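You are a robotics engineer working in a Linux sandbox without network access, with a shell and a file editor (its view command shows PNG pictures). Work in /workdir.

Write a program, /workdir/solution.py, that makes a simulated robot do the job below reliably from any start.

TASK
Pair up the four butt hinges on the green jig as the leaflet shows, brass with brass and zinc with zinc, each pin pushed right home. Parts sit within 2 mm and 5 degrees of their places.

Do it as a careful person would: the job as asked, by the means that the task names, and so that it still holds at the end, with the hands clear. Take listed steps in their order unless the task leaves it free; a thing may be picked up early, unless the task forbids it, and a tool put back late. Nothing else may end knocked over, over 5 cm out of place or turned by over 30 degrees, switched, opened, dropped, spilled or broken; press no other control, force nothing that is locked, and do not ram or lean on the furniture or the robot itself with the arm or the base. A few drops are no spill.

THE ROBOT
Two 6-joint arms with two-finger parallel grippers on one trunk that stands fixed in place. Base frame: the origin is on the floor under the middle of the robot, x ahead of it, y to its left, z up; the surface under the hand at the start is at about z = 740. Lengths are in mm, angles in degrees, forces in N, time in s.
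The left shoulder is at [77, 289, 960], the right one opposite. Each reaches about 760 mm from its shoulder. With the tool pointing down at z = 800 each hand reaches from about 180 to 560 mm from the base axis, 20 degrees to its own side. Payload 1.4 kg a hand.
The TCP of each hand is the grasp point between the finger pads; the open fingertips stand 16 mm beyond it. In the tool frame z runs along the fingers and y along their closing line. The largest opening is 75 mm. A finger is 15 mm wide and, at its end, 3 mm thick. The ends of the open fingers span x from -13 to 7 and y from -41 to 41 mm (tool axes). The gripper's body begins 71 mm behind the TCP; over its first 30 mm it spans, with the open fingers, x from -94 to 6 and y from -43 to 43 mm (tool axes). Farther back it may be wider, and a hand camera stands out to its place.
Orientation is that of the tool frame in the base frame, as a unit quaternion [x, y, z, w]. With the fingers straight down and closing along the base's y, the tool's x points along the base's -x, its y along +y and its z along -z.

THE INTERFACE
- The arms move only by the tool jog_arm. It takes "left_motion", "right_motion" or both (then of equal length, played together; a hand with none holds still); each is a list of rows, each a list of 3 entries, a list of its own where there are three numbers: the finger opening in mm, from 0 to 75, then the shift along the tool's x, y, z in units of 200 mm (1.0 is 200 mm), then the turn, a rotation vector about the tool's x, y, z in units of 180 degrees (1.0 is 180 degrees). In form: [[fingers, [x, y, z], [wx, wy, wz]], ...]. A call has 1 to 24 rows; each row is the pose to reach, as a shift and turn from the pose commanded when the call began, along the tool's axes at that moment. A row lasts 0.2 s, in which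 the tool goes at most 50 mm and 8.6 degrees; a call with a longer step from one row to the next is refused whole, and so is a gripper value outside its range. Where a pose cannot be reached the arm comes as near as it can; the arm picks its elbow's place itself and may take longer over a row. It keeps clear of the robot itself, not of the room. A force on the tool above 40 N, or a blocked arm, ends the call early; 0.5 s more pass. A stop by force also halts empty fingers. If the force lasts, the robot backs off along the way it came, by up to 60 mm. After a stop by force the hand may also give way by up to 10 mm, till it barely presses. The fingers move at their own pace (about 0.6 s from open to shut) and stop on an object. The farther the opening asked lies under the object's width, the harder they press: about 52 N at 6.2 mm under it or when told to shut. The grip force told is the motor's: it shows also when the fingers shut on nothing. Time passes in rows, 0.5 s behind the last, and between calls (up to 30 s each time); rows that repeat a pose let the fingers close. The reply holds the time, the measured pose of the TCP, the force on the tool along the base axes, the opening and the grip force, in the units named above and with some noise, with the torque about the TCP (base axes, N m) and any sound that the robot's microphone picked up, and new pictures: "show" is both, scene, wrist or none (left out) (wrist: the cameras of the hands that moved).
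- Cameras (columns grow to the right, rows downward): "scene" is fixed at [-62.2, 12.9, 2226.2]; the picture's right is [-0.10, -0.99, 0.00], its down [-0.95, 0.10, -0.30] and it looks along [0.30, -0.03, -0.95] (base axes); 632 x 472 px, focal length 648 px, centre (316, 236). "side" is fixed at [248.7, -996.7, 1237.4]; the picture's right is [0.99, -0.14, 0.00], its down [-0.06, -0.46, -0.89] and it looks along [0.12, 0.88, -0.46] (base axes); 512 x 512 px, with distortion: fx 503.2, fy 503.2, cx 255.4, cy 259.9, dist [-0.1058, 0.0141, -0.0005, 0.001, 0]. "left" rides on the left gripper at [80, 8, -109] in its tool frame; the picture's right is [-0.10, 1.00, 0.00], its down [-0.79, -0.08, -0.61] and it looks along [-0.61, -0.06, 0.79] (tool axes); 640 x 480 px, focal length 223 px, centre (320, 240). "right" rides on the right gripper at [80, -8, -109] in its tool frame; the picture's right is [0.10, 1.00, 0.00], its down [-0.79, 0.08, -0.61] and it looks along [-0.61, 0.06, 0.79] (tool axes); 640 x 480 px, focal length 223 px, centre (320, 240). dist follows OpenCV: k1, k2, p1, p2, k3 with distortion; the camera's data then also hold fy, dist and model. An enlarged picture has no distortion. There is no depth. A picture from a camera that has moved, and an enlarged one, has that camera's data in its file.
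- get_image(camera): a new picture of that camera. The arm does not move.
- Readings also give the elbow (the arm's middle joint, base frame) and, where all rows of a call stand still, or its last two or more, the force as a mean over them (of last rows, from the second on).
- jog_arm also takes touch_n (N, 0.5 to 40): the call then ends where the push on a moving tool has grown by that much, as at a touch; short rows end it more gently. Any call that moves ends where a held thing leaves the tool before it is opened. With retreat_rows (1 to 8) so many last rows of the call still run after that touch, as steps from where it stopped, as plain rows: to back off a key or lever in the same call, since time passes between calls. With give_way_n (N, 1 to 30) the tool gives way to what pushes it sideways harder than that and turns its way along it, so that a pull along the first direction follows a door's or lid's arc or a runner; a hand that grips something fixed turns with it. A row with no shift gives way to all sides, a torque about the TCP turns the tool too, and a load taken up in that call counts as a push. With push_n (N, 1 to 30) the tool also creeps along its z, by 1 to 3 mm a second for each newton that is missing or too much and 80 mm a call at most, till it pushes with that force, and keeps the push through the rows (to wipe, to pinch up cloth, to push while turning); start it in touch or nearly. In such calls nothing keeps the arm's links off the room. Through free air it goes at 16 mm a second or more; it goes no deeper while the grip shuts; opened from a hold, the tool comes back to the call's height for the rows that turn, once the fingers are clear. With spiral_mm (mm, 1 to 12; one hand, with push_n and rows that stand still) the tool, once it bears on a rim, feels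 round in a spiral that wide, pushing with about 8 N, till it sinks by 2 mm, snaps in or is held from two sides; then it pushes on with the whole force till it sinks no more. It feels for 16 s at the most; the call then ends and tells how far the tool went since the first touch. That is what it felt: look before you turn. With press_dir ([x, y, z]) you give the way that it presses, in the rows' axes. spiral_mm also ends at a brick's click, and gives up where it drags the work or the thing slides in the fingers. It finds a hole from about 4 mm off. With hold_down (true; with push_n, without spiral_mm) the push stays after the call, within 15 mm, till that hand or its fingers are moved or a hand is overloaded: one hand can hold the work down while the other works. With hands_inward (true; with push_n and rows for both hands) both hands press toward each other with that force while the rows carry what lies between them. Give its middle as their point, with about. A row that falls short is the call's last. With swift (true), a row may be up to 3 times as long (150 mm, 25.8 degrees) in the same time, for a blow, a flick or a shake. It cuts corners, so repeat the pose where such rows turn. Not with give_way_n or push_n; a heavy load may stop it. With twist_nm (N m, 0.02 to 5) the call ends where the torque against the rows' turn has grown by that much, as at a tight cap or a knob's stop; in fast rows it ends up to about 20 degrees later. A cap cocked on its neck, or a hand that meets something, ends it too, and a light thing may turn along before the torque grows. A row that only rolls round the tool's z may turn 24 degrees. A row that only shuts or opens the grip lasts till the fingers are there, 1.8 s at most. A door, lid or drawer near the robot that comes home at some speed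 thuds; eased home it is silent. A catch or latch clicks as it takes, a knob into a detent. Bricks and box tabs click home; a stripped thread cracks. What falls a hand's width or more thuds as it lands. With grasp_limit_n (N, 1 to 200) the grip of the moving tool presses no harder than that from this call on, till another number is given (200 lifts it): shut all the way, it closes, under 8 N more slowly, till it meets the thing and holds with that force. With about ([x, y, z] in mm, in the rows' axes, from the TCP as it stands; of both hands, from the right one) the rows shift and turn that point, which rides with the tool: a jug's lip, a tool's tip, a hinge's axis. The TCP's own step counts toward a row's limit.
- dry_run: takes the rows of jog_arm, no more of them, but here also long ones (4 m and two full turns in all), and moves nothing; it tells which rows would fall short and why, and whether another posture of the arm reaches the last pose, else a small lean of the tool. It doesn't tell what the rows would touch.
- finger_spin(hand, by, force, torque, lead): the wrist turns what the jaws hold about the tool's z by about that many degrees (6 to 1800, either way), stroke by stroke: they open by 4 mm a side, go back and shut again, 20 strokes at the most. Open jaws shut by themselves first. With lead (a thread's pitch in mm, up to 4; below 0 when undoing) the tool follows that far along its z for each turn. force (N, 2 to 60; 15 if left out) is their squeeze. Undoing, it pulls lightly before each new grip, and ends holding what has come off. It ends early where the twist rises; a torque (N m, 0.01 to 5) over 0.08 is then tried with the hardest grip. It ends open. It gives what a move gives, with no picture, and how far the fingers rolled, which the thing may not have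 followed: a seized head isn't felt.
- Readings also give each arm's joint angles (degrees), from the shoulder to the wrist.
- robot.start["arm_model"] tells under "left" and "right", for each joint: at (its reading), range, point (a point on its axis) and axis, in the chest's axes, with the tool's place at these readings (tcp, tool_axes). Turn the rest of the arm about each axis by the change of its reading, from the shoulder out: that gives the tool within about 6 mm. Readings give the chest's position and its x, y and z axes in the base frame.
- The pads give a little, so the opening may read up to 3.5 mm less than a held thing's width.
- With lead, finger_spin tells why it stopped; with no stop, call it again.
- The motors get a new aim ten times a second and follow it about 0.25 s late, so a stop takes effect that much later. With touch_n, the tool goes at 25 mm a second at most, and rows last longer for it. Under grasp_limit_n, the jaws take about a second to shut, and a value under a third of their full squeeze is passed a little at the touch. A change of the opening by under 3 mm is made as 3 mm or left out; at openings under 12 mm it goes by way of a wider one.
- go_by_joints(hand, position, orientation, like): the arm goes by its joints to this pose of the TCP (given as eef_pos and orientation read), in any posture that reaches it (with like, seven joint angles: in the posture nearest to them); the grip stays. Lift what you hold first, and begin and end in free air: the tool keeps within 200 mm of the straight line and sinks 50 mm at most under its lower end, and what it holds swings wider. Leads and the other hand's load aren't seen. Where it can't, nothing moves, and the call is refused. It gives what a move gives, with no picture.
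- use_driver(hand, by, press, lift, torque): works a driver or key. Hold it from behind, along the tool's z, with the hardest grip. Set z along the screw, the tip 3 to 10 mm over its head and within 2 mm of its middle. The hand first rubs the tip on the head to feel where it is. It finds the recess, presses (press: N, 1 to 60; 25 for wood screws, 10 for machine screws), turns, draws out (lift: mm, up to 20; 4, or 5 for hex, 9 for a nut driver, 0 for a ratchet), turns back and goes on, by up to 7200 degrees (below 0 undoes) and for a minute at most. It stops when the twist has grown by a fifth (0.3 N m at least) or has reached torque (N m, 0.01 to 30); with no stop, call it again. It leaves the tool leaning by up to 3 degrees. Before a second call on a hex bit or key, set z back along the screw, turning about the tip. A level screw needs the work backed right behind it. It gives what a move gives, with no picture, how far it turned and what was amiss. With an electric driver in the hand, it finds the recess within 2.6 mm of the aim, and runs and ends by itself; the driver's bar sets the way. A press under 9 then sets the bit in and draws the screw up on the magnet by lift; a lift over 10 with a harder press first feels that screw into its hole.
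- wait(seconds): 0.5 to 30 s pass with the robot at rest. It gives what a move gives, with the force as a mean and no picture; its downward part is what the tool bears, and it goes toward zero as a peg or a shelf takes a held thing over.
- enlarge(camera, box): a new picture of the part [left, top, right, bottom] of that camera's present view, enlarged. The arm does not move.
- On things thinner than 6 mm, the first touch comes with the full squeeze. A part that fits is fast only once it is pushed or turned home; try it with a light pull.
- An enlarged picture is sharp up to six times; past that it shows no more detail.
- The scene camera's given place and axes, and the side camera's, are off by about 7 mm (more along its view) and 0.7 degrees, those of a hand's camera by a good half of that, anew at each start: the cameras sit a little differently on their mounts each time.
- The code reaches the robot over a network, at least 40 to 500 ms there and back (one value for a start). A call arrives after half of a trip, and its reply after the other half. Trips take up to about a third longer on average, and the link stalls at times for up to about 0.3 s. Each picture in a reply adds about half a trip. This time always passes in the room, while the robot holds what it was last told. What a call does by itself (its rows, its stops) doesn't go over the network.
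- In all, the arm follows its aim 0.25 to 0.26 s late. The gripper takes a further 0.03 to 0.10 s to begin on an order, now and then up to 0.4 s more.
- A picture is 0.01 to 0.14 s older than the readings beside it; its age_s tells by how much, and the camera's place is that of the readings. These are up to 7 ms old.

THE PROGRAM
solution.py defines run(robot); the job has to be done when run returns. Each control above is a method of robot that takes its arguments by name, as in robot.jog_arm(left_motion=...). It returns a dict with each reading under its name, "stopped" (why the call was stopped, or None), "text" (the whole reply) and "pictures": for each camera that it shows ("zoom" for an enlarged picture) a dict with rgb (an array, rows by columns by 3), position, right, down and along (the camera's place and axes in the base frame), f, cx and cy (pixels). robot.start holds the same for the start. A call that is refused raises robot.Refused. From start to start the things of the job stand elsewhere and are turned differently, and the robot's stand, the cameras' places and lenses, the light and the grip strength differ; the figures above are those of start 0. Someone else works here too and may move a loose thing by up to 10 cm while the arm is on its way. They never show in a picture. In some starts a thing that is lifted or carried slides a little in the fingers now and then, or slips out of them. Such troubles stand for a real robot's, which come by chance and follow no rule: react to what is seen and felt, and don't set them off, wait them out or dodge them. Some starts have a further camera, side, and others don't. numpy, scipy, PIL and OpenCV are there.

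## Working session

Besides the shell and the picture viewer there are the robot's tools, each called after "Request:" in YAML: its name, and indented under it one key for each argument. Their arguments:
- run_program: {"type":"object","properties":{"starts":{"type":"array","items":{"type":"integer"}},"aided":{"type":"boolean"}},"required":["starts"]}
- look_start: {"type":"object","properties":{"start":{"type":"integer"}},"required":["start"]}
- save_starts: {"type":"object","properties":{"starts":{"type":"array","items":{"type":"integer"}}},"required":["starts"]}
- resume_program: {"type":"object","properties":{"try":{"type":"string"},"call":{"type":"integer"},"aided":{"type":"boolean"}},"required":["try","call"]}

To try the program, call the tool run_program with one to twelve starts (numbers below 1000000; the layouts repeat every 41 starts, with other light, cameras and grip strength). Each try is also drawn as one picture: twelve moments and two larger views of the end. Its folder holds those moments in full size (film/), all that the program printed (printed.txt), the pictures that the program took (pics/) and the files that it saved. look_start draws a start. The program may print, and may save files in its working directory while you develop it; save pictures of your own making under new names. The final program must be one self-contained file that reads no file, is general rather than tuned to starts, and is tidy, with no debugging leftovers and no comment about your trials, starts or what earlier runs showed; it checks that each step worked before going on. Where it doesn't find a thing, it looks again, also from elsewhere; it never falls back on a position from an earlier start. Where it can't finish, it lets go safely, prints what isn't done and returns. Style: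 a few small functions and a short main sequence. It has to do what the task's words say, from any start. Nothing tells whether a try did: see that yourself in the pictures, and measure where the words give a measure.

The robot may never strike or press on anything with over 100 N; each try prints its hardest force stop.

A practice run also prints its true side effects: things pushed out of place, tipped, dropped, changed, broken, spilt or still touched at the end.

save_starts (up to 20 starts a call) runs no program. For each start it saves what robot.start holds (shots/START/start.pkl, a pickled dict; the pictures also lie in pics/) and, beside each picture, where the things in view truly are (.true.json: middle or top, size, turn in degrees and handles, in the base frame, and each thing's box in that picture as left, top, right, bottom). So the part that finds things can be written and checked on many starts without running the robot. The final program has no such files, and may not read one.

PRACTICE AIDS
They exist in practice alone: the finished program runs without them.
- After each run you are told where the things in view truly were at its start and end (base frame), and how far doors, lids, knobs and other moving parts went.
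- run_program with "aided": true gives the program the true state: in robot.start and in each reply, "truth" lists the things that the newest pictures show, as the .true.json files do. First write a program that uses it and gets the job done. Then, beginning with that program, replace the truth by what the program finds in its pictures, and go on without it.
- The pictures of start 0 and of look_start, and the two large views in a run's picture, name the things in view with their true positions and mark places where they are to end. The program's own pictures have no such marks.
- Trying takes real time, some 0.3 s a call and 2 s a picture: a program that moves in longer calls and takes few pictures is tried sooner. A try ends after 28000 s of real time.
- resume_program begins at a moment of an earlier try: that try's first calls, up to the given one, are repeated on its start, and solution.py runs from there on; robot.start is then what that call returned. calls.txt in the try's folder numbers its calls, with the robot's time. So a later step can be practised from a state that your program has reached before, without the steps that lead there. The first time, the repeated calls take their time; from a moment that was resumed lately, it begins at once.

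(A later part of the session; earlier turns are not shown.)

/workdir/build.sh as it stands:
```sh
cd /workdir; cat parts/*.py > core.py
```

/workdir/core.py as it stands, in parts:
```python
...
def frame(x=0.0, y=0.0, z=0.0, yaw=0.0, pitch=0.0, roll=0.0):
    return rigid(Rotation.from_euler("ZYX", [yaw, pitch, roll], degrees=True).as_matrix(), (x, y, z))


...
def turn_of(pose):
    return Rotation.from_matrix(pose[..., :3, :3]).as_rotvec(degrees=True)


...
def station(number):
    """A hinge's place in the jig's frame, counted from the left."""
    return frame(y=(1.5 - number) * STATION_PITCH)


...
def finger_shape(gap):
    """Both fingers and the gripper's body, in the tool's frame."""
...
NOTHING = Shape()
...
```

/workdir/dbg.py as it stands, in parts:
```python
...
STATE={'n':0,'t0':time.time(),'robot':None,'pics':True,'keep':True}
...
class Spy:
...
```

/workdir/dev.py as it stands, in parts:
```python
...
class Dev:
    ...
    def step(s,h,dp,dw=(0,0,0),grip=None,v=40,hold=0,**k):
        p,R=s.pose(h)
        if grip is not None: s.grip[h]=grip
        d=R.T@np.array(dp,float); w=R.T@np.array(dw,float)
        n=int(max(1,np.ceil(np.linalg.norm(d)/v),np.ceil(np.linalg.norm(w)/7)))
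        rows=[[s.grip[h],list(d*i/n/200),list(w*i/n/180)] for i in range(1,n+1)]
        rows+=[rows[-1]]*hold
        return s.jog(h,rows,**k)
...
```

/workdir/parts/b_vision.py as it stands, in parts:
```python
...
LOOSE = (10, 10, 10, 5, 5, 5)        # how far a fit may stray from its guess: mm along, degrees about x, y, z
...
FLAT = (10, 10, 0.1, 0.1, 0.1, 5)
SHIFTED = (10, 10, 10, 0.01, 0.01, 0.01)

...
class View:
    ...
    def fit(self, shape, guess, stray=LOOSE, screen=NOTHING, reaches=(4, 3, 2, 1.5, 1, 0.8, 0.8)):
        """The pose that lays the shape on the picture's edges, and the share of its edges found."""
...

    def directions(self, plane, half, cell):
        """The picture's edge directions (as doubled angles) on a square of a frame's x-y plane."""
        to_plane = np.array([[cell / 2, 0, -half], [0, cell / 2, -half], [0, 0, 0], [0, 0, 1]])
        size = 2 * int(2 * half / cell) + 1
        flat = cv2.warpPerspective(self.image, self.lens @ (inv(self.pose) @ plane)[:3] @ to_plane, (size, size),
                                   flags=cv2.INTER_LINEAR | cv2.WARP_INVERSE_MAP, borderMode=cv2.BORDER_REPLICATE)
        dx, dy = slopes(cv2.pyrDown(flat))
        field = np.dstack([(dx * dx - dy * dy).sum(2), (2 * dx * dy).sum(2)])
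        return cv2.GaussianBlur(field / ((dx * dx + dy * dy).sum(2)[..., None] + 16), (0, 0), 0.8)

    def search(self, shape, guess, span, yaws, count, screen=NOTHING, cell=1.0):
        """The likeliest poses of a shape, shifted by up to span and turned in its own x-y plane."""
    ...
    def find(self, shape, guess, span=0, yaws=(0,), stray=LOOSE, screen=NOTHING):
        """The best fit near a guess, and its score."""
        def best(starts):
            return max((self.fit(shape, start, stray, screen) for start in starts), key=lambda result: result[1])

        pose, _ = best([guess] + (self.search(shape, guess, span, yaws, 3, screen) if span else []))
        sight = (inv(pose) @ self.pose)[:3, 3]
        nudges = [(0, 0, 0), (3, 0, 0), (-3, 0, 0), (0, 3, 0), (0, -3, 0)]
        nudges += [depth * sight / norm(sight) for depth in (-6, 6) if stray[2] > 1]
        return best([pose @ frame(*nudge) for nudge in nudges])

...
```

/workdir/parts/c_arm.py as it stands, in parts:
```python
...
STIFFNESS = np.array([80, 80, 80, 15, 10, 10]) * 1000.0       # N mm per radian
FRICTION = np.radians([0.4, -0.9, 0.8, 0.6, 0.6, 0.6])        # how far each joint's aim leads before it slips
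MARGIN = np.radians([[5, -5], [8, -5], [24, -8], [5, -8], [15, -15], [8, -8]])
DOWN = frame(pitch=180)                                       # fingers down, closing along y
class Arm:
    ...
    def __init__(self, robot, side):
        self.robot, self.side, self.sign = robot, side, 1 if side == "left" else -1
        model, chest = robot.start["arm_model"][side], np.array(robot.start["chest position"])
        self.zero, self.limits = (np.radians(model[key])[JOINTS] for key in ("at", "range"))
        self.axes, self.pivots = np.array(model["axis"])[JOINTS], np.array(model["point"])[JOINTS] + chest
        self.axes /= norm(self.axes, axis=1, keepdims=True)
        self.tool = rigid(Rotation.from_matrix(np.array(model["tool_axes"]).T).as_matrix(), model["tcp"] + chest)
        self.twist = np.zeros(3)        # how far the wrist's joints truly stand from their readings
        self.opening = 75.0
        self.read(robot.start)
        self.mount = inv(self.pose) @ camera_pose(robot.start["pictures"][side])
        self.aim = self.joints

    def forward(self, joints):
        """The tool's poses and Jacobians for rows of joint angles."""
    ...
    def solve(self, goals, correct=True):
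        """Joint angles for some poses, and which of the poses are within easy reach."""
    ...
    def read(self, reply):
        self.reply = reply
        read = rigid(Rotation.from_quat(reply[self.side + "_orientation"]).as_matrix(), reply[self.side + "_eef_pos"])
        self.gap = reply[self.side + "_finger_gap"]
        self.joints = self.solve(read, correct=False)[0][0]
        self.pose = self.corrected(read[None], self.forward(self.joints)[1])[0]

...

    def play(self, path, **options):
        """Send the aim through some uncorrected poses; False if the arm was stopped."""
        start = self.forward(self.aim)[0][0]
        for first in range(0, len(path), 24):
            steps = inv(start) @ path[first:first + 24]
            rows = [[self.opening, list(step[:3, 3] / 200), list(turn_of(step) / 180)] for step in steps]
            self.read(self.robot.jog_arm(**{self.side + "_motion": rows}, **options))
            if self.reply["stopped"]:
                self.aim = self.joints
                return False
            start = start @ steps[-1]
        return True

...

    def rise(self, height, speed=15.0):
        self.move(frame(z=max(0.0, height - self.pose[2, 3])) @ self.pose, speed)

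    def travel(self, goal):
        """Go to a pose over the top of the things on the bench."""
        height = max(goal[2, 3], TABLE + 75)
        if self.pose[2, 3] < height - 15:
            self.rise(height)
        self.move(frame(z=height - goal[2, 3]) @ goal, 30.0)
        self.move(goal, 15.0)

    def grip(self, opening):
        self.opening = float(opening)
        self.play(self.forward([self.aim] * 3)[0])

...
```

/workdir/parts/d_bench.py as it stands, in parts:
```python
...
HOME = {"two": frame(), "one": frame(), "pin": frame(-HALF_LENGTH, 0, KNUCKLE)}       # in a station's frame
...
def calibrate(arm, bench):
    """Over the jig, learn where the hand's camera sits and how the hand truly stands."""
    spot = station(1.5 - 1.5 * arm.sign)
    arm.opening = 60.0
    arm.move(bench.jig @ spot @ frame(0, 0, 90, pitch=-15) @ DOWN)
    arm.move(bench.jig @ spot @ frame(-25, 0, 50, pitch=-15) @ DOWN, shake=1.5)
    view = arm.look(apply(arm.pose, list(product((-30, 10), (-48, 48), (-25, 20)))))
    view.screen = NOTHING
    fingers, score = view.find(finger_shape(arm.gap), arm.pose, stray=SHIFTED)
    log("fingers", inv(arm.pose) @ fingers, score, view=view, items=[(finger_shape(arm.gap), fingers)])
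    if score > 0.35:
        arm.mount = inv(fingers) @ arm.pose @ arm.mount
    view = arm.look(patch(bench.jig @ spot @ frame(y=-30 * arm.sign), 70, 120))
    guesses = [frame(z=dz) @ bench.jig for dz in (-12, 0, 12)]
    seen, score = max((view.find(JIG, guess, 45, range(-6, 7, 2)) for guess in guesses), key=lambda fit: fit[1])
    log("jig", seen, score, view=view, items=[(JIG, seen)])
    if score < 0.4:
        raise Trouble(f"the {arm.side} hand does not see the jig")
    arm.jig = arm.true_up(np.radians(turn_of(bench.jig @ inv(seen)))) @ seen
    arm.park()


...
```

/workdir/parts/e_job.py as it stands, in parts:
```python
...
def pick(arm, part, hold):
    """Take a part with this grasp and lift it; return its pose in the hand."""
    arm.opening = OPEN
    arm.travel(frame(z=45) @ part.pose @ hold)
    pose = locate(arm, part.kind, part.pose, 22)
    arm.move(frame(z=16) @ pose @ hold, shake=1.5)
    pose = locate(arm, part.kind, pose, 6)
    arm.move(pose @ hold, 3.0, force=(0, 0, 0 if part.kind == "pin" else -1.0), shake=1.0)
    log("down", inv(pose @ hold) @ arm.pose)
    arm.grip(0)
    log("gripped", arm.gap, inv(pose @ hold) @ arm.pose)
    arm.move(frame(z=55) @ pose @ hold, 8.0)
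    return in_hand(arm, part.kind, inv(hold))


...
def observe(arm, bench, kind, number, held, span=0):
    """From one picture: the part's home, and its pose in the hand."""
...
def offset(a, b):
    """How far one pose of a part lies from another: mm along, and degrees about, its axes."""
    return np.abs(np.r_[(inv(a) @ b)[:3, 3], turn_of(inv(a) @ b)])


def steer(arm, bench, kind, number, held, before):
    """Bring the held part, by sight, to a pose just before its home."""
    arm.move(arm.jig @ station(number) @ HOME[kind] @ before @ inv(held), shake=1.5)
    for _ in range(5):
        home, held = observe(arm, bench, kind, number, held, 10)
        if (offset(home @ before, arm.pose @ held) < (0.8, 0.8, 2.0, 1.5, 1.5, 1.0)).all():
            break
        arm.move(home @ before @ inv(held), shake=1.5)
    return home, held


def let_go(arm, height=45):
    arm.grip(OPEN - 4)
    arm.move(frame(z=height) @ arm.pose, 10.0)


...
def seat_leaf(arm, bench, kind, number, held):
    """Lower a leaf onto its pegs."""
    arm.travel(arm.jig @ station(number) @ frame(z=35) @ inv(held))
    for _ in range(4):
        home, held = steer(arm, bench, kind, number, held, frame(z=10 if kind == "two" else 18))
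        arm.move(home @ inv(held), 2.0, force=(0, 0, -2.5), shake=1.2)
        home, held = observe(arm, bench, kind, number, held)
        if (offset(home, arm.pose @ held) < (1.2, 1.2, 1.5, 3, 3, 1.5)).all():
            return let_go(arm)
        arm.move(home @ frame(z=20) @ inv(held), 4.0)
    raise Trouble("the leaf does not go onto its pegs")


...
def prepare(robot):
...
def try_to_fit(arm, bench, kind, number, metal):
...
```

View /workdir/m.png

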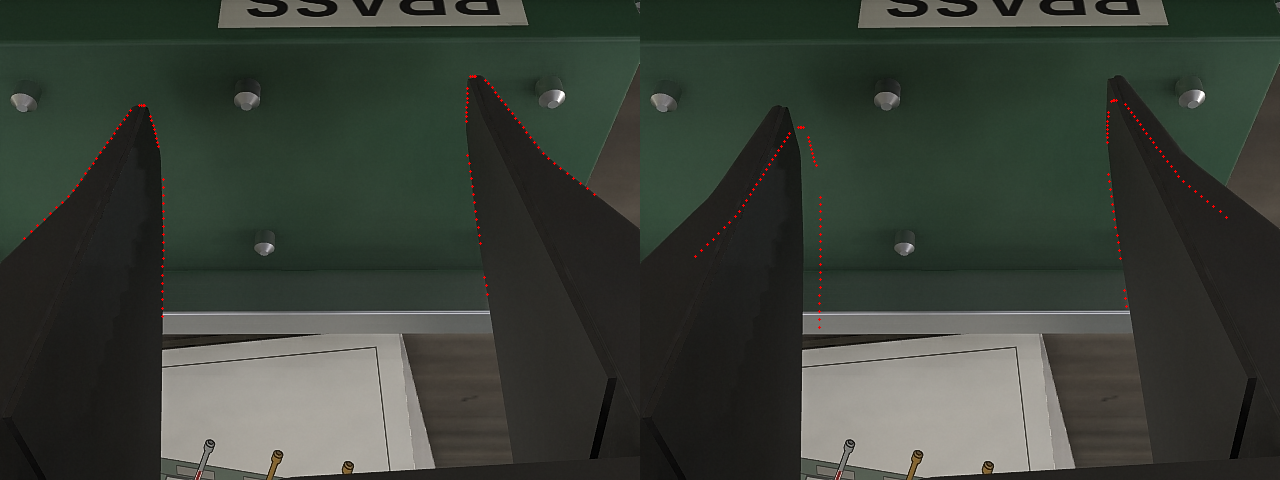

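```bash
cd /workdir; python3 - <<'E'
p='/workdir/parts/c_arm.py'; s=open(p).read()
s=s.replace("FRICTION = np.radians([0.4, -0.9, 0.8, 0.6, 0.6, 0.6])        #","FRICTION = np.radians([0.33, 0.9, 0.5, 0.35, 0.45, 0.5])      #")
s=s.replace("        self.aim = self.joints\n\n    def forward","        self.aim, self.lead = self.joints, np.zeros(6)\n\n    def forward")
old=s[s.index('    def play('):s.index('    def rise(')]
new='''    def play(self, aims, straighten=0.0):
        """Send the motors' aim through rows of joint angles; False if the arm was stopped."""
        start, path = self.forward(self.aim + self.lead)[0][0], self.forward(aims)[0]
        path[:, :3, 3] += straighten
        for first in range(0, len(path), 24):
            steps = inv(start) @ path[first:first + 24]
            rows = [[self.opening, list(step[:3, 3] / 200), list(turn_of(step) / 180)] for step in steps]
            self.read(self.robot.jog_arm(**{self.side + "_motion": rows}))
            if self.reply["stopped"]:
                self.aim, self.lead = self.joints, np.zeros(6)
                return False
            start = start @ steps[-1]
        return True

    def move(self, goal, speed=40.0, force=(0, 0, 0), shake=0.0):
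        """Go straight to a pose, at up to speed mm a row, and bear on what is there with a force.

        A dying shake frees the joints from their friction, and lets parts slip home.
        """
        end = self.solve(goal)[0][0]
        end = end + self.forward(end)[1][0, :3].T @ force / STIFFNESS
        lead = np.where(np.abs(end - self.aim) > FRICTION, np.sign(end - self.aim) * FRICTION, self.lead)
        ends = self.forward([self.aim, end])[0][:, :3, 3]
        count = int(max(norm(ends[1] - ends[0]) / speed, np.degrees(norm(end - self.aim)) / 5)) + 1
        share = np.minimum(np.arange(1, count + (9 if shake else 1)) / count, 1)[:, None]
        aims = self.aim + share * (end - self.aim)
        straighten = ends[0] + share * (ends[1] - ends[0]) - self.forward(aims)[0][:, :3, 3]
        left = np.arange(len(share))[::-1, None]
        swing = shake * (left < 9) * left / 8 * (-1) ** left * FRICTION
        if not self.play(aims + lead + swing, straighten):
            return False
        self.aim, self.lead = end, lead
        return True

    def approach(self, goal, way):
        """Come to a pose with each joint moving as it will when the tool goes on along a way.

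        Friction then acts the same each time, so that a miss, once seen, can be taken out.
        """
        end = self.solve(goal)[0][0]
        rate = np.linalg.solve(self.forward(end)[1][0], np.r_[way, 0, 0, 0])
        lead = np.sign(rate) * FRICTION
        left = np.r_[1, np.linspace(1, 0, 8) ** 2][:, None]
        aims = end + lead - left * (3.5 * lead + 8 * rate)
        if self.play(np.vstack([np.linspace(self.aim + self.lead, aims[0], 3)[1:-1], aims])):
            self.aim, self.lead = self.joints, lead

'''
s=s.replace(old,new)
s=s.replace("self.play(self.forward([self.aim] * 3)[0])","self.play([self.aim + self.lead] * 3)")
open(p,'w').write(s)

p='/workdir/parts/b_vision.py'; s=open(p).read()
s=s.replace("SHIFTED = (10, 10, 10, 0.01, 0.01, 0.01)","SHIFTED = (10, 10, 10, 0.3, 0.3, 0.3)")
s=s.replace('''        def best(starts):
            return max((self.fit(shape, start, stray, screen) for start in starts), key=lambda result: result[1])

        pose, _ = best([guess] + (self.search(shape, guess, span, yaws, 3, screen) if span else []))
''','''        starts = [guess] + (self.search(shape, guess, span, yaws, 3, screen) if span else [])
        pose, _ = self.best(shape, starts, stray, screen)
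''').replace("return best([pose @ frame(*nudge) for nudge in nudges])","return self.best(shape, [pose @ frame(*nudge) for nudge in nudges], stray, screen)")
s=s.replace('''    def directions(''','''    def best(self, shape, starts, stray=LOOSE, screen=NOTHING):
        return max((self.fit(shape, start, stray, screen) for start in starts), key=lambda fit: fit[1])

    def directions(''')
open(p,'w').write(s)

p='/workdir/parts/d_bench.py'; s=open(p).read()
s=s.replace("    fingers, score = view.find(finger_shape(arm.gap), arm.pose, stray=SHIFTED)","    starts = [arm.pose @ frame(*shift) for shift in product((-10, -5, 0, 5, 10), (-7, 0, 7), (-8, 0, 8))]\n    fingers, score = view.best(finger_shape(arm.gap), starts, SHIFTED)")
s=s.replace('''    arm.move(bench.jig @ spot @ frame(0, 0, 90, pitch=-15) @ DOWN)
    arm.move(bench.jig @ spot @ frame(-25, 0, 50, pitch=-15) @ DOWN, shake=1.5)
''','''    arm.travel(bench.jig @ spot @ frame(-25, 0, 60, pitch=-20) @ DOWN)
''')
open(p,'w').write(s)

p='/workdir/parts/e_job.py'; s=open(p).read()
s=s.replace("arm.move(frame(z=16) @ pose @ hold, shake=1.5)","arm.approach(frame(z=18) @ pose @ hold, (0, 0, -1))")
s=s.replace("arm.move(pose @ hold, 3.0, force=(0, 0, 0 if part.kind == \"pin\" else -1.0), shake=1.0)","arm.move(pose @ hold, 4.0, force=(0, 0, 0 if part.kind == \"pin\" else -0.7))")
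old=s[s.index('def steer('):s.index('def let_go')]
new='''def steer(arm, bench, kind, number, held, before):
    """Bring the held part, by sight, to a pose just before its home."""
    home, way = arm.jig @ station(number) @ HOME[kind], -before[:3, 3] / norm(before[:3, 3])
    for _ in range(6):
        arm.approach(home @ before @ inv(held), way)
        home, held = observe(arm, bench, kind, number, held, 10)
        if (offset(home @ before, arm.pose @ held) < np.r_[0.7 + 1.3 * np.abs(way), 1.5, 1.5, 1.0]).all():
            break
    return home, held


'''
s=s.replace(old,new)
s=s.replace("arm.move(home @ inv(held), 2.0, force=(0, 0, -2.5), shake=1.2)","arm.move(home @ inv(held), 3.0, force=(0, 0, -1.5))")
s=s.replace("frame(z=10 if kind == \"two\" else 18)","frame(z=9 if kind == \"two\" else 17.5)")
open(p,'w').write(s)
E
sh build.sh
cat > solution.py <<'E'
import sys,pickle; sys.path.insert(0,'/workdir')
from dbg import *
def run(robot):
    robot=Spy(robot)
    arms,bench=prepare(robot)
    for kind,n in product(('two','one'),range(4)):
        try_to_fit(arms[n//2],bench,kind,n,('brass','zinc')[n//2])
    print('real',time.time()-STATE['t0'])
    pickle.dump(([(a.mount,a.twist,a.jig,a.aim,a.lead) for a in arms],bench.jig,bench.camera,robot.start),open('state.pkl','wb'))
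E
```

```text
(no output)
```

Request:
run_program:
  starts: [0,9]

```text
start 0: the program ran to its end; ended at 679 s after 313 calls; force stops 0; side effects: none; picture: runs/014_start0/film.png
truly, at the start (base frame, mm): brass two-knuckle leaf middle [309.0, 99.0, 747.0], turned -77.0 degrees; brass one-knuckle leaf middle [333.0, 202.0, 747.0], turned -99.0 degrees; brass hinge pin middle [502.0, 300.0, 766.0], turned -93.0 degrees; brass two-knuckle leaf middle [482.0, 393.0, 747.0], turned -71.0 degrees; brass one-knuckle leaf middle [376.0, 450.0, 747.0], turned -166.0 degrees; brass hinge pin middle [500.0, 250.0, 766.0], turned -93.0 degrees; zinc two-knuckle leaf middle [295.0, -211.0, 747.0], turned -99.0 degrees; zinc one-knuckle leaf middle [257.0, -340.0, 747.0], turned 61.0 degrees; zinc hinge pin middle [559.0, -346.0, 766.0], turned -82.0 degrees; zinc two-knuckle leaf middle [366.0, -398.0, 747.0], turned -161.0 degrees; zinc one-knuckle leaf middle [352.0, -530.0, 747.0], turned -44.0 degrees; zinc hinge pin middle [565.0, -395.0, 766.0], turned -82.0 degrees; brass pin rest middle [507.0, 275.0, 753.0], turned -93.0 degrees; butt hinge leaflet middle [704.0, 34.0, 873.0], turned -82.0 degrees; zinc pin rest middle [567.0, -370.0, 753.0], turned -82.0 degrees
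truly, at the end (base frame, mm): brass two-knuckle leaf middle [435.0, 128.0, 777.0], turned -91.0 degrees; brass one-knuckle leaf middle [435.0, 89.0, 777.0], turned -90.0 degrees; brass hinge pin middle [502.0, 300.0, 766.0], turned -93.0 degrees; brass two-knuckle leaf middle [435.0, 22.0, 777.0], turned -90.0 degrees; brass one-knuckle leaf middle [435.0, -16.0, 777.0], turned -90.0 degrees; brass hinge pin middle [500.0, 250.0, 766.0], turned -93.0 degrees; zinc two-knuckle leaf middle [435.0, -84.0, 777.0], turned -90.0 degrees; zinc one-knuckle leaf middle [435.0, -123.0, 777.0], turned -90.0 degrees; zinc hinge pin middle [559.0, -346.0, 766.0], turned -82.0 degrees; zinc two-knuckle leaf middle [435.0, -189.0, 777.0], turned -90.0 degrees; zinc one-knuckle leaf middle [435.0, -229.0, 777.0], turned -90.0 degrees; zinc hinge pin middle [565.0, -395.0, 766.0], turned -82.0 degrees

start 9: the program crashed; ended at 108 s after 50 calls; force stops 0; side effects: bh brass1 left is still touched; picture: runs/014_start9/film.png
truly, at the start (base frame, mm): brass two-knuckle leaf middle [502.0, 270.0, 747.0], turned -96.0 degrees; brass one-knuckle leaf middle [406.0, 55.0, 747.0], turned 159.0 degrees; brass hinge pin middle [629.0, 338.0, 766.0], turned -74.0 degrees; brass two-knuckle leaf middle [522.0, 366.0, 747.0], turned 89.0 degrees; brass one-knuckle leaf middle [366.0, 380.0, 747.0], turned -123.0 degrees; brass hinge pin middle [642.0, 289.0, 766.0], turned -74.0 degrees; zinc two-knuckle leaf middle [513.0, -340.0, 747.0], turned -109.0 degrees; zinc one-knuckle leaf middle [378.0, -275.0, 747.0], turned -130.0 degrees; zinc hinge pin middle [656.0, -352.0, 766.0], turned -110.0 degrees; zinc two-knuckle leaf middle [491.0, -439.0,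 747.0], turned 23.0 degrees; zinc one-knuckle leaf middle [389.0, -476.0, 747.0], turned -100.0 degrees; zinc hinge pin middle [639.0, -399.0, 766.0], turned -110.0 degrees; zinc pin rest middle [653.0, -377.0, 753.0], turned -110.0 degrees; brass pin rest middle [641.0, 315.0, 753.0], turned -74.0 degrees
truly, at the end (base frame, mm): brass two-knuckle leaf middle [534.0, 129.0, 783.0], turned -90.0 degrees; brass one-knuckle leaf middle [406.0, 55.0, 747.0], turned 159.0 degrees; brass hinge pin middle [629.0, 338.0, 766.0], turned -74.0 degrees; brass two-knuckle leaf middle [522.0, 366.0, 747.0], turned 89.0 degrees; brass one-knuckle leaf middle [366.0, 380.0, 747.0], turned -123.0 degrees; brass hinge pin middle [642.0, 289.0, 766.0], turned -74.0 degrees; zinc two-knuckle leaf middle [513.0, -340.0, 747.0], turned -109.0 degrees; zinc one-knuckle leaf middle [378.0, -275.0, 747.0], turned -130.0 degrees; zinc hinge pin middle [656.0, -352.0, 766.0], turned -110.0 degrees; zinc two-knuckle leaf middle [491.0, -439.0, 747.0], turned 23.0 degrees; zinc one-knuckle leaf middle [389.0, -476.0, 747.0], turned -100.0 degrees; zinc hinge pin middle [639.0, -399.0, 766.0], turned -110.0 degrees; brass pin rest middle [641.0, 315.0, 753.0], turned -74.0 degrees; butt hinge leaflet middle [791.0, -60.0, 873.0], turned -79.0 degrees
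Traceback (most recent call last):
  File "solution.py", line 7, in run
    try_to_fit(arms[n//2],bench,kind,n,('brass','zinc')[n//2])
    ~~~~~~~~~~^^^^^^^^^^^^^^^^^^^^^^^^^^^^^^^^^^^^^^^^^^^^^^^^
  File "/workdir/core.py", line 814, in try_to_fit
    return fit_part(arm, bench, kind, number, metal)
  File "/workdir/core.py", line 790, in fit_part
    (seat_pin if kind == "pin" else seat_leaf)(arm, bench, kind, number, held)
    ~~~~~~~~~~~~~~~~~~~~~~~~~~~~~~~~~~~~~~~~~~^^^^^^^^^^^^^^^^^^^^^^^^^^^^^^^^
  File "/workdir/core.py", line 753, in seat_leaf
    home, held = steer(arm, bench, kind, number, held, frame(z=9 if kind == "two" else 17.5))
                 ~~~~~^^^^^^^^^^^^^^^^^^^^^^^^^^^^^^^^^^^^^^^^^^^^^^^^^^^^^^^^^^^^^^^^^^^^^^^
  File "/workdir/core.py", line 731, in steer
    arm.approach(home @ before @ inv(held), way)
    ~~~~~~~~~~~~^^^^^^^^^^^^^^^^^^^^^^^^^^^^^^^^
  File "/workdir/core.py", line 508, in approach
    if self.play(np.vstack([np.linspace(self.aim + self.lead, aims[0], 3)[1:-1], aims])):
       ~~~~~~~~~^^^^^^^^^^^^^^^^^^^^^^^^^^^^^^^^^^^^^^^^^^^^^^^^^^^^^^^^^^^^^^^^^^^^^^^^
  File "/workdir/core.py", line 471, in play
    self.read(self.robot.jog_arm(**{self.side + "_motion": rows}))
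              ~~~~~~~~~~~~~~~~~~^^^^^^^^^^^^^^^^^^^^^^^^^^^^^^^^^
  File "/workdir/dbg.py", line 44, in f
    r=v(**kw); s.n+=1; s.t=r.get('time_s',s.t) or s.t
Refused: row 1 steps farther than a row can; nothing moved
```

```bash
cd /workdir/runs/; cat 014_start0/out.txt | grep -v "held #\|survey\|locate" | cut -c1-78
```

```text
  20 c8 fingers #1 (-3.0 0.5 2.8|y0.1 p0.0 r-0.3) 0.81
  20 c9 jig #2 (436.4 -52.2 767.2|y-0.1 p0.2 r0.2) 0.66
  35 c14 fingers #3 (-3.5 2.6 1.5|y-0.1 p-0.1 r0.1) 0.82
  35 c15 jig #4 (433.4 -48.3 768.5|y0.4 p1.5 r1.1) 0.73
  44 c18 plan  [0.00 (20.6 0.0 19.8|y180.0 p15.0 r180.0) None]
  63 c25 down  (0.7 0.0 -1.0|y0.0 p0.2 r-0.3)
  65 c26 gripped  13.50 (-0.1 0.9 -1.0|y0.1 p0.0 r-0.4)
  74 c32 observe #9 (-1.6 -2.0 6.2|y-0.7 p0.1 r0.2) 0.71 (437.0 -50.5 768.3|y0
  78 c34 observe #11 (0.6 0.7 8.7|y-0.1 p-0.1 r0.2) 0.70 (437.0 -50.5 768.8|y0
  81 c36 observe #13 (-0.3 0.2 0.6|y-0.1 p-0.2 r0.1) 0.69 (436.9 -50.5 768.4|y
  91 c41 plan  [0.00 (20.6 0.0 19.8|y180.0 p15.0 r180.0) None]
 109 c47 down  (3.6 0.2 -2.2|y0.2 p0.7 r-0.0)
 110 c48 gripped  13.50 (2.8 1.0 -1.9|y0.5 p0.4 r-0.4)
 120 c54 observe #18 (5.3 4.0 13.4|y0.4 p-1.0 r0.3) 0.70 (434.7 -52.8 769.1|y-
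 124 c56 observe #20 (4.4 1.0 13.5|y0.2 p-1.0 r0.2) 0.71 (434.5 -53.3 769.1|y-
 128 c58 observe #22 (-6.0 -6.0 6.2|y-0.5 p-0.4 r-0.3) 0.71 (437.2 -50.0 768.7
 132 c60 observe #24 (0.2 1.6 4.6|y-0.3 p0.0 r0.7) 0.71 (436.8 -50.3 769.4|y0.
 136 c62 observe #26 (-3.2 2.0 5.8|y-0.2 p0.0 r0.5) 0.68 (437.2 -50.1 769.3|y0
 140 c64 observe #28 (0.5 1.8 5.3|y0.3 p0.1 r0.4) 0.70 (437.1 -50.0 769.2|y0.1
 143 c66 observe #30 (1.0 0.9 4.2|y0.2 p-0.1 r0.1) 0.68 (436.7 -50.5 769.2|y0.
 149 c69 observe #32 (-0.7 -1.2 10.0|y0.3 p0.0 r0.1) 0.69 (436.9 -50.1 769.3|y
 153 c71 observe #34 (1.2 0.6 11.6|y0.2 p-0.2 r0.3) 0.69 (436.6 -50.9 769.6|y0
 157 c73 observe #36 (1.1 -0.3 7.8|y-0.2 p-0.1 r-0.4) 0.70 (436.8 -50.4 769.6|
 161 c75 observe #38 (-1.4 0.5 8.9|y-0.2 p0.1 r0.4) 0.70 (436.3 -50.7 769.5|y0
 165 c77 observe #40 (0.5 0.1 7.5|y0.2 p0.2 r-0.4) 0.69 (435.3 -52.3 769.6|y-0
 168 c79 observe #42 (0.0 0.0 0.4|y0.3 p-0.1 r0.1) 0.69 (434.7 -52.2 769.1|y-0
 181 c85 plan  [0.00 (20.6 0.0 19.8|y180.0 p15.0 r180.0) None]
 198 c91 down  (0.9 -1.1 -1.4|y-0.5 p0.5 r0.2)
 200 c92 gripped  13.50 (-0.2 0.1 -1.2|y-0.3 p0.3 r-0.3)
 209 c98 observe #47 (5.3 1.2 13.6|y-0.5 p-1.0 r0.3) 0.72 (434.8 -50.2 768.3|y
 214 c100 observe #49 (-0.2 -0.2 3.7|y0.1 p0.2 r0.0) 0.72 (434.6 -50.5 768.4|y
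 218 c102 observe #51 (-4.5 1.5 7.5|y0.2 p0.7 r-0.2) 0.73 (436.3 -52.3 768.5|y
 222 c104 observe #53 (-1.2 -1.5 8.0|y0.5 p0.4 r0.0) 0.73 (436.9 -53.1 768.3|y
 226 c106 observe #55 (2.2 0.1 10.9|y-0.1 p-0.3 r0.1) 0.72 (436.7 -52.9 768.2|
 230 c108 observe #57 (-1.3 -0.1 7.7|y-0.0 p0.0 r0.1) 0.73 (436.8 -53.0 768.3|
 233 c110 observe #59 (-0.4 -0.3 0.4|y-0.1 p0.1 r0.2) 0.71 (436.5 -52.8 768.1|
 244 c115 plan  [0.00 (20.6 0.0 19.8|y180.0 p15.0 r180.0) None]
 261 c121 down  (1.8 -1.2 -1.6|y-0.2 p0.5 r0.4)
 262 c122 gripped  13.50 (1.3 -0.6 -1.8|y-0.1 p0.4 r0.2)
 272 c128 observe #64 (-0.2 -5.9 8.6|y-0.4 p0.4 r-0.6) 0.72 (435.6 -49.1 767.5
 276 c130 observe #66 (0.8 -1.1 9.0|y0.2 p0.0 r0.5) 0.73 (435.8 -49.4 767.6|y-
 280 c132 observe #68 (-1.8 0.4 6.2|y0.2 p0.5 r-0.4) 0.70 (435.7 -49.6 767.4|y
 285 c134 observe #70 (1.1 1.5 10.9|y0.1 p-0.3 r-0.0) 0.72 (436.7 -51.0 767.8|
 289 c136 observe #72 (-1.9 -0.9 6.8|y0.2 p-0.0 r0.2) 0.70 (437.3 -51.3 768.0|
 293 c138 observe #74 (1.6 2.0 11.4|y0.0 p-0.2 r-0.1) 0.72 (436.6 -51.4 767.8|
 297 c140 observe #76 (-0.5 0.1 0.6|y-0.2 p0.1 r0.0) 0.72 (436.8 -51.5 767.4|y
 306 c145 plan  [0.00 (-3.4 0.0 19.8|y180.0 p15.0 r180.0) None]
 324 c151 down  (2.4 -1.8 -1.9|y-0.1 p0.1 r0.1)
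 325 c152 gripped  13.20 (2.2 -2.0 -1.8|y0.0 p0.1 r0.2)
 334 c158 observe #81 (-3.2 1.8 14.5|y-0.3 p0.4 r-0.1) 0.66 (436.4 -52.2 768.3
 339 c160 observe #83 (-0.5 -0.0 19.1|y-0.0 p0.3 r0.2) 0.68 (435.7 -52.8 768.5
 343 c162 observe #85 (-0.0 -0.4 0.4|y0.2 p-0.3 r0.5) 0.66 (436.0 -52.4 768.4|
 354 c167 plan  [0.00 (-3.4 0.0 19.8|y180.0 p15.0 r180.0) None]
 372 c173 down  (-1.3 -1.5 -1.0|y0.1 p-0.2 r0.7)
 373 c174 gripped  13.20 (-0.8 -1.7 -1.5|y-0.1 p-0.0 r0.7)
 387 c181 observe #90 (-1.3 1.5 14.7|y-0.3 p1.3 r0.2) 0.68 (435.6 -52.5 769.1|
 392 c183 observe #92 (-0.2 0.8 15.1|y0.2 p-0.0 r0.0) 0.69 (437.8 -50.4 769.2|
 397 c185 observe #94 (-0.8 0.3 16.4|y0.1 p0.2 r0.0) 0.69 (435.6 -53.1 769.9|y
 402 c187 observe #96 (-2.6 -0.0 14.9|y-0.5 p0.4 r0.5) 0.69 (437.8 -50.4 769.4
 407 c189 observe #98 (0.4 1.2 18.6|y0.3 p0.0 r0.0) 0.69 (437.6 -51.9 769.6|y0
 412 c191 observe #100 (2.3 -0.8 17.6|y0.1 p0.1 r-0.3) 0.69 (437.0 -51.4 769.6
 416 c193 observe #102 (2.0 -0.9 14.6|y0.2 p-0.3 r-0.5) 0.61 (436.4 -52.3 768.
 422 c196 observe #104 (-1.1 -2.7 18.8|y-0.1 p-0.3 r0.2) 0.68 (437.8 -50.4 769
 427 c198 observe #106 (0.5 0.4 17.3|y0.2 p0.0 r-0.4) 0.68 (437.5 -50.4 769.2|
 432 c200 observe #108 (0.8 1.6 14.5|y-0.1 p-0.2 r-0.1) 0.66 (437.0 -50.9 768.
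 438 c203 observe #110 (-1.1 0.4 14.6|y0.1 p-0.1 r0.4) 0.68 (435.6 -52.5 769.2
 443 c205 observe #112 (0.8 -0.3 18.4|y-0.0 p-0.1 r0.2) 0.69 (436.9 -51.0 769.
 448 c207 observe #114 (-0.9 -0.8 20.1|y-0.2 p-0.1 r-0.4) 0.69 (437.6 -50.5 76
 453 c209 observe #116 (0.2 0.3 14.7|y-0.1 p-0.0 r0.1) 0.68 (437.2 -50.7 769.3
 458 c211 observe #118 (1.1 0.3 19.0|y-0.0 p0.2 r-0.1) 0.70 (435.6 -52.5 769.3
 463 c213 observe #120 (-1.9 -1.2 15.7|y-0.3 p0.3 r0.1) 0.69 (437.9 -50.8 769.
 467 c215 observe #122 (-1.5 -1.0 15.0|y0.1 p0.3 r-0.1) 0.66 (437.7 -50.3 768.
 474 c218 observe #124 (-1.5 3.1 14.9|y0.0 p0.2 r0.2) 0.69 (437.4 -50.8 769.1|
 479 c220 observe #126 (2.3 -0.9 20.1|y0.5 p-0.2 r-0.1) 0.68 (435.4 -52.7 769.
 484 c222 observe #128 (-0.4 -0.3 18.9|y-0.0 p-0.2 r0.1) 0.69 (437.8 -50.5 769
 488 c224 observe #130 (-0.6 0.2 0.8|y0.0 p0.1 r0.0) 0.68 (437.4 -50.6 768.8|y
 501 c230 plan  [6.44 (-1.1 0.0 19.3|y-0.0 p-5.0 r180.0) (279.4 -321.3 740.0|y
 517 c236 down  (-1.0 0.5 -0.9|y0.0 p-0.3 r-0.2)
 518 c237 gripped  13.50 (-1.0 0.7 -1.2|y-0.2 p-0.2 r-0.1)
 533 c245 plan  [0.00 (-3.4 0.0 19.8|y180.0 p15.0 r180.0) None]
 548 c252 down  (0.6 -1.4 -1.4|y-0.4 p0.1 r-0.2)
 549 c253 gripped  13.20 (-0.0 -4.0 -1.2|y-0.7 p0.2 r0.5)
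 561 c260 observe #139 (1.4 -2.5 18.3|y-0.0 p-0.0 r-0.7) 0.72 (436.3 -52.4 768
 566 c262 observe #141 (1.3 0.5 15.6|y-0.2 p0.0 r-0.1) 0.71 (436.9 -52.7 768.1
 570 c264 observe #143 (0.4 -1.2 18.5|y-0.2 p0.0 r0.3) 0.72 (435.2 -50.6 768.0
 575 c266 observe #145 (-2.4 2.3 17.1|y0.7 p0.0 r-0.1) 0.70 (436.8 -53.1 768.0
 580 c268 observe #147 (1.4 -1.7 17.8|y-0.3 p-0.1 r-0.2) 0.72 (434.9 -50.6 768
 584 c270 observe #149 (-1.3 1.4 15.6|y0.2 p0.1 r0.1) 0.70 (436.6 -52.6 768.2|
 588 c272 observe #151 (-1.2 1.0 14.7|y-0.1 p0.6 r0.5) 0.72 (436.5 -52.6 767.4
 594 c275 observe #153 (1.2 -2.2 18.3|y-0.5 p-0.4 r-0.5) 0.72 (435.3 -50.0 768
 599 c277 observe #155 (0.5 -0.4 16.4|y0.4 p0.0 r0.2) 0.72 (435.3 -50.5 767.9|
 603 c279 observe #157 (0.1 -0.3 0.1|y-0.2 p-0.3 r-0.2) 0.67 (435.2 -50.5 767.
 613 c284 plan  [0.00 (-3.4 0.0 19.8|y180.0 p15.0 r180.0) None]
 629 c290 down  (-0.7 0.7 -1.0|y-0.5 p-0.1 r-0.4)
 630 c291 gripped  13.20 (-1.5 -0.7 -0.8|y-0.9 p-0.1 r-0.3)
 642 c297 observe #162 (-4.9 -1.9 15.4|y0.8 p0.8 r-0.2) 0.70 (436.6 -50.9 766.
 646 c299 observe #164 (-1.1 -0.6 18.3|y-0.2 p0.2 r0.1) 0.70 (437.3 -51.0 767.
 651 c301 observe #166 (0.2 -2.1 15.9|y-0.4 p0.3 r-0.3) 0.72 (435.7 -49.1 766.
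 655 c303 observe #168 (-1.4 2.8 17.7|y1.0 p-0.3 r-0.1) 0.70 (437.1 -51.1 767.
 660 c305 observe #170 (1.1 -1.0 18.7|y-0.5 p-0.0 r0.5) 0.71 (435.9 -49.6 766.
 665 c307 observe #172 (-0.3 1.2 15.4|y-0.1 p0.2 r-0.2) 0.70 (437.7 -51.7 766.
 669 c309 observe #174 (-0.0 -0.2 1.1|y-0.1 p-0.1 r-0.3) 0.68 (437.0 -51.4 766
real 986.5117454528809
```

```bash
cd /workdir/runs/; cat 014_start9/out.txt | grep -v "held #\|survey" | cut -c1-110; cd ..
sed -n '/def play/,/def rise/p' parts/c_arm.py
```

```text
  20 c8 fingers #1 (7.7 -1.1 -4.3|y-0.0 p0.1 r0.2) 0.80
  20 c9 jig #2 (527.8 -52.8 764.8|y-4.1 p-1.0 r2.2) 0.72
  35 c14 fingers #3 (-0.5 2.2 6.7|y-0.0 p0.0 r0.0) 0.80
  35 c15 jig #4 (538.5 -47.5 765.0|y-0.7 p-0.0 r-1.2) 0.75
  44 c18 plan  [0.17 (20.6 0.0 19.8|y180.0 p15.0 r180.0) None]
  56 c21 locate #5 (501.3 248.8 739.6|y-5.2 p0.4 r-0.2) 0.84
  59 c23 locate #6 (501.7 248.8 739.9|y-5.0 p0.4 r-0.0) 0.83
  62 c24 down  (3.4 -0.5 -1.5|y0.1 p0.8 r0.1)
  63 c25 gripped  13.40 (2.8 -0.3 -1.3|y0.1 p0.7 r-0.0)
  73 c32 observe #9 (-2.2 -2.0 5.8|y-0.6 p0.4 r0.1) 0.77 (540.7 -50.1 770.9|y1.1 p0.1 r-0.1)
  77 c34 observe #11 (-1.0 1.1 5.4|y0.0 p0.4 r0.2) 0.75 (540.6 -50.4 771.0|y1.0 p0.0 r-0.1)
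  81 c36 observe #13 (0.1 2.7 7.3|y-0.2 p-0.0 r-0.0) 0.78 (538.4 -53.0 771.0|y0.5 p0.0 r0.1)
  85 c38 observe #15 (1.0 0.1 12.2|y0.2 p-0.2 r-0.1) 0.75 (538.7 -52.8 770.8|y0.7 p0.1 r0.0)
  89 c40 observe #17 (-1.7 -2.8 7.7|y0.1 p0.3 r0.1) 0.75 (540.7 -50.2 771.1|y1.0 p0.1 r-0.1)
  93 c42 observe #19 (2.0 2.2 9.2|y0.1 p-0.4 r-0.1) 0.78 (538.7 -52.7 771.1|y0.7 p0.2 r0.0)
  96 c44 observe #21 (-0.2 2.7 5.1|y0.0 p0.1 r0.8) 0.73 (538.8 -53.3 770.4|y0.7 p-0.0 r-0.0)
 102 c47 observe #23 (-1.0 -0.3 7.8|y0.1 p0.2 r0.2) 0.75 (539.3 -53.4 771.9|y0.6 p-0.0 r-0.1)
 106 c49 observe #25 (0.2 0.4 7.0|y-0.1 p-4.1 r-0.9) 0.77 (539.0 -52.7 770.4|y0.7 p-0.0 r0.2)
    def play(self, aims, straighten=0.0):
        """Send the motors' aim through rows of joint angles; False if the arm was stopped."""
        start, path = self.forward(self.aim + self.lead)[0][0], self.forward(aims)[0]
        path[:, :3, 3] += straighten
        for first in range(0, len(path), 24):
            steps = inv(start) @ path[first:first + 24]
            rows = [[self.opening, list(step[:3, 3] / 200), list(turn_of(step) / 180)] for step in steps]
            self.read(self.robot.jog_arm(**{self.side + "_motion": rows}))
            if self.reply["stopped"]:
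                self.aim, self.lead = self.joints, np.zeros(6)
                return False
            start = start @ steps[-1]
        return True

    def move(self, goal, speed=40.0, force=(0, 0, 0), shake=0.0):
        """Go straight to a pose, at up to speed mm a row, and bear on what is there with a force.

        A dying shake frees the joints from their friction, and lets parts slip home.
        """
        end = self.solve(goal)[0][0]
        end = end + self.forward(end)[1][0, :3].T @ force / STIFFNESS
        lead = np.where(np.abs(end - self.aim) > FRICTION, np.sign(end - self.aim) * FRICTION, self.lead)
        ends = self.forward([self.aim, end])[0][:, :3, 3]
        count = int(max(norm(ends[1] - ends[0]) / speed, np.degrees(norm(end - self.aim)) / 5)) + 1
        share = np.minimum(np.arange(1, count + (9 if shake else 1)) / count, 1)[:, None]
        aims = self.aim + share * (end - self.aim)
        straighten = ends[0] + share * (ends[1] - ends[0]) - self.forward(aims)[0][:, :3, 3]
        left = np.arange(len(share))[::-1, None]
        swing = shake * (left < 9) * left / 8 * (-1) ** left * FRICTION
        if not self.play(aims + lead + swing, straighten):
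            return False
        self.aim, self.lead = end, lead
        return True

    def approach(self, goal, way):
        """Come to a pose with each joint moving as it will when the tool goes on along a way.

        Friction then acts the same each time, so that a miss, once seen, can be taken out.
        """
        end = self.solve(goal)[0][0]
        rate = np.linalg.solve(self.forward(end)[1][0], np.r_[way, 0, 0, 0])
        lead = np.sign(rate) * FRICTION
        left = np.r_[1, np.linspace(1, 0, 8) ** 2][:, None]
        aims = end + lead - left * (3.5 * lead + 8 * rate)
        if self.play(np.vstack([np.linspace(self.aim + self.lead, aims[0], 3)[1:-1], aims])):
            self.aim, self.lead = self.joints, lead

    def rise(self, height, speed=15.0):
```

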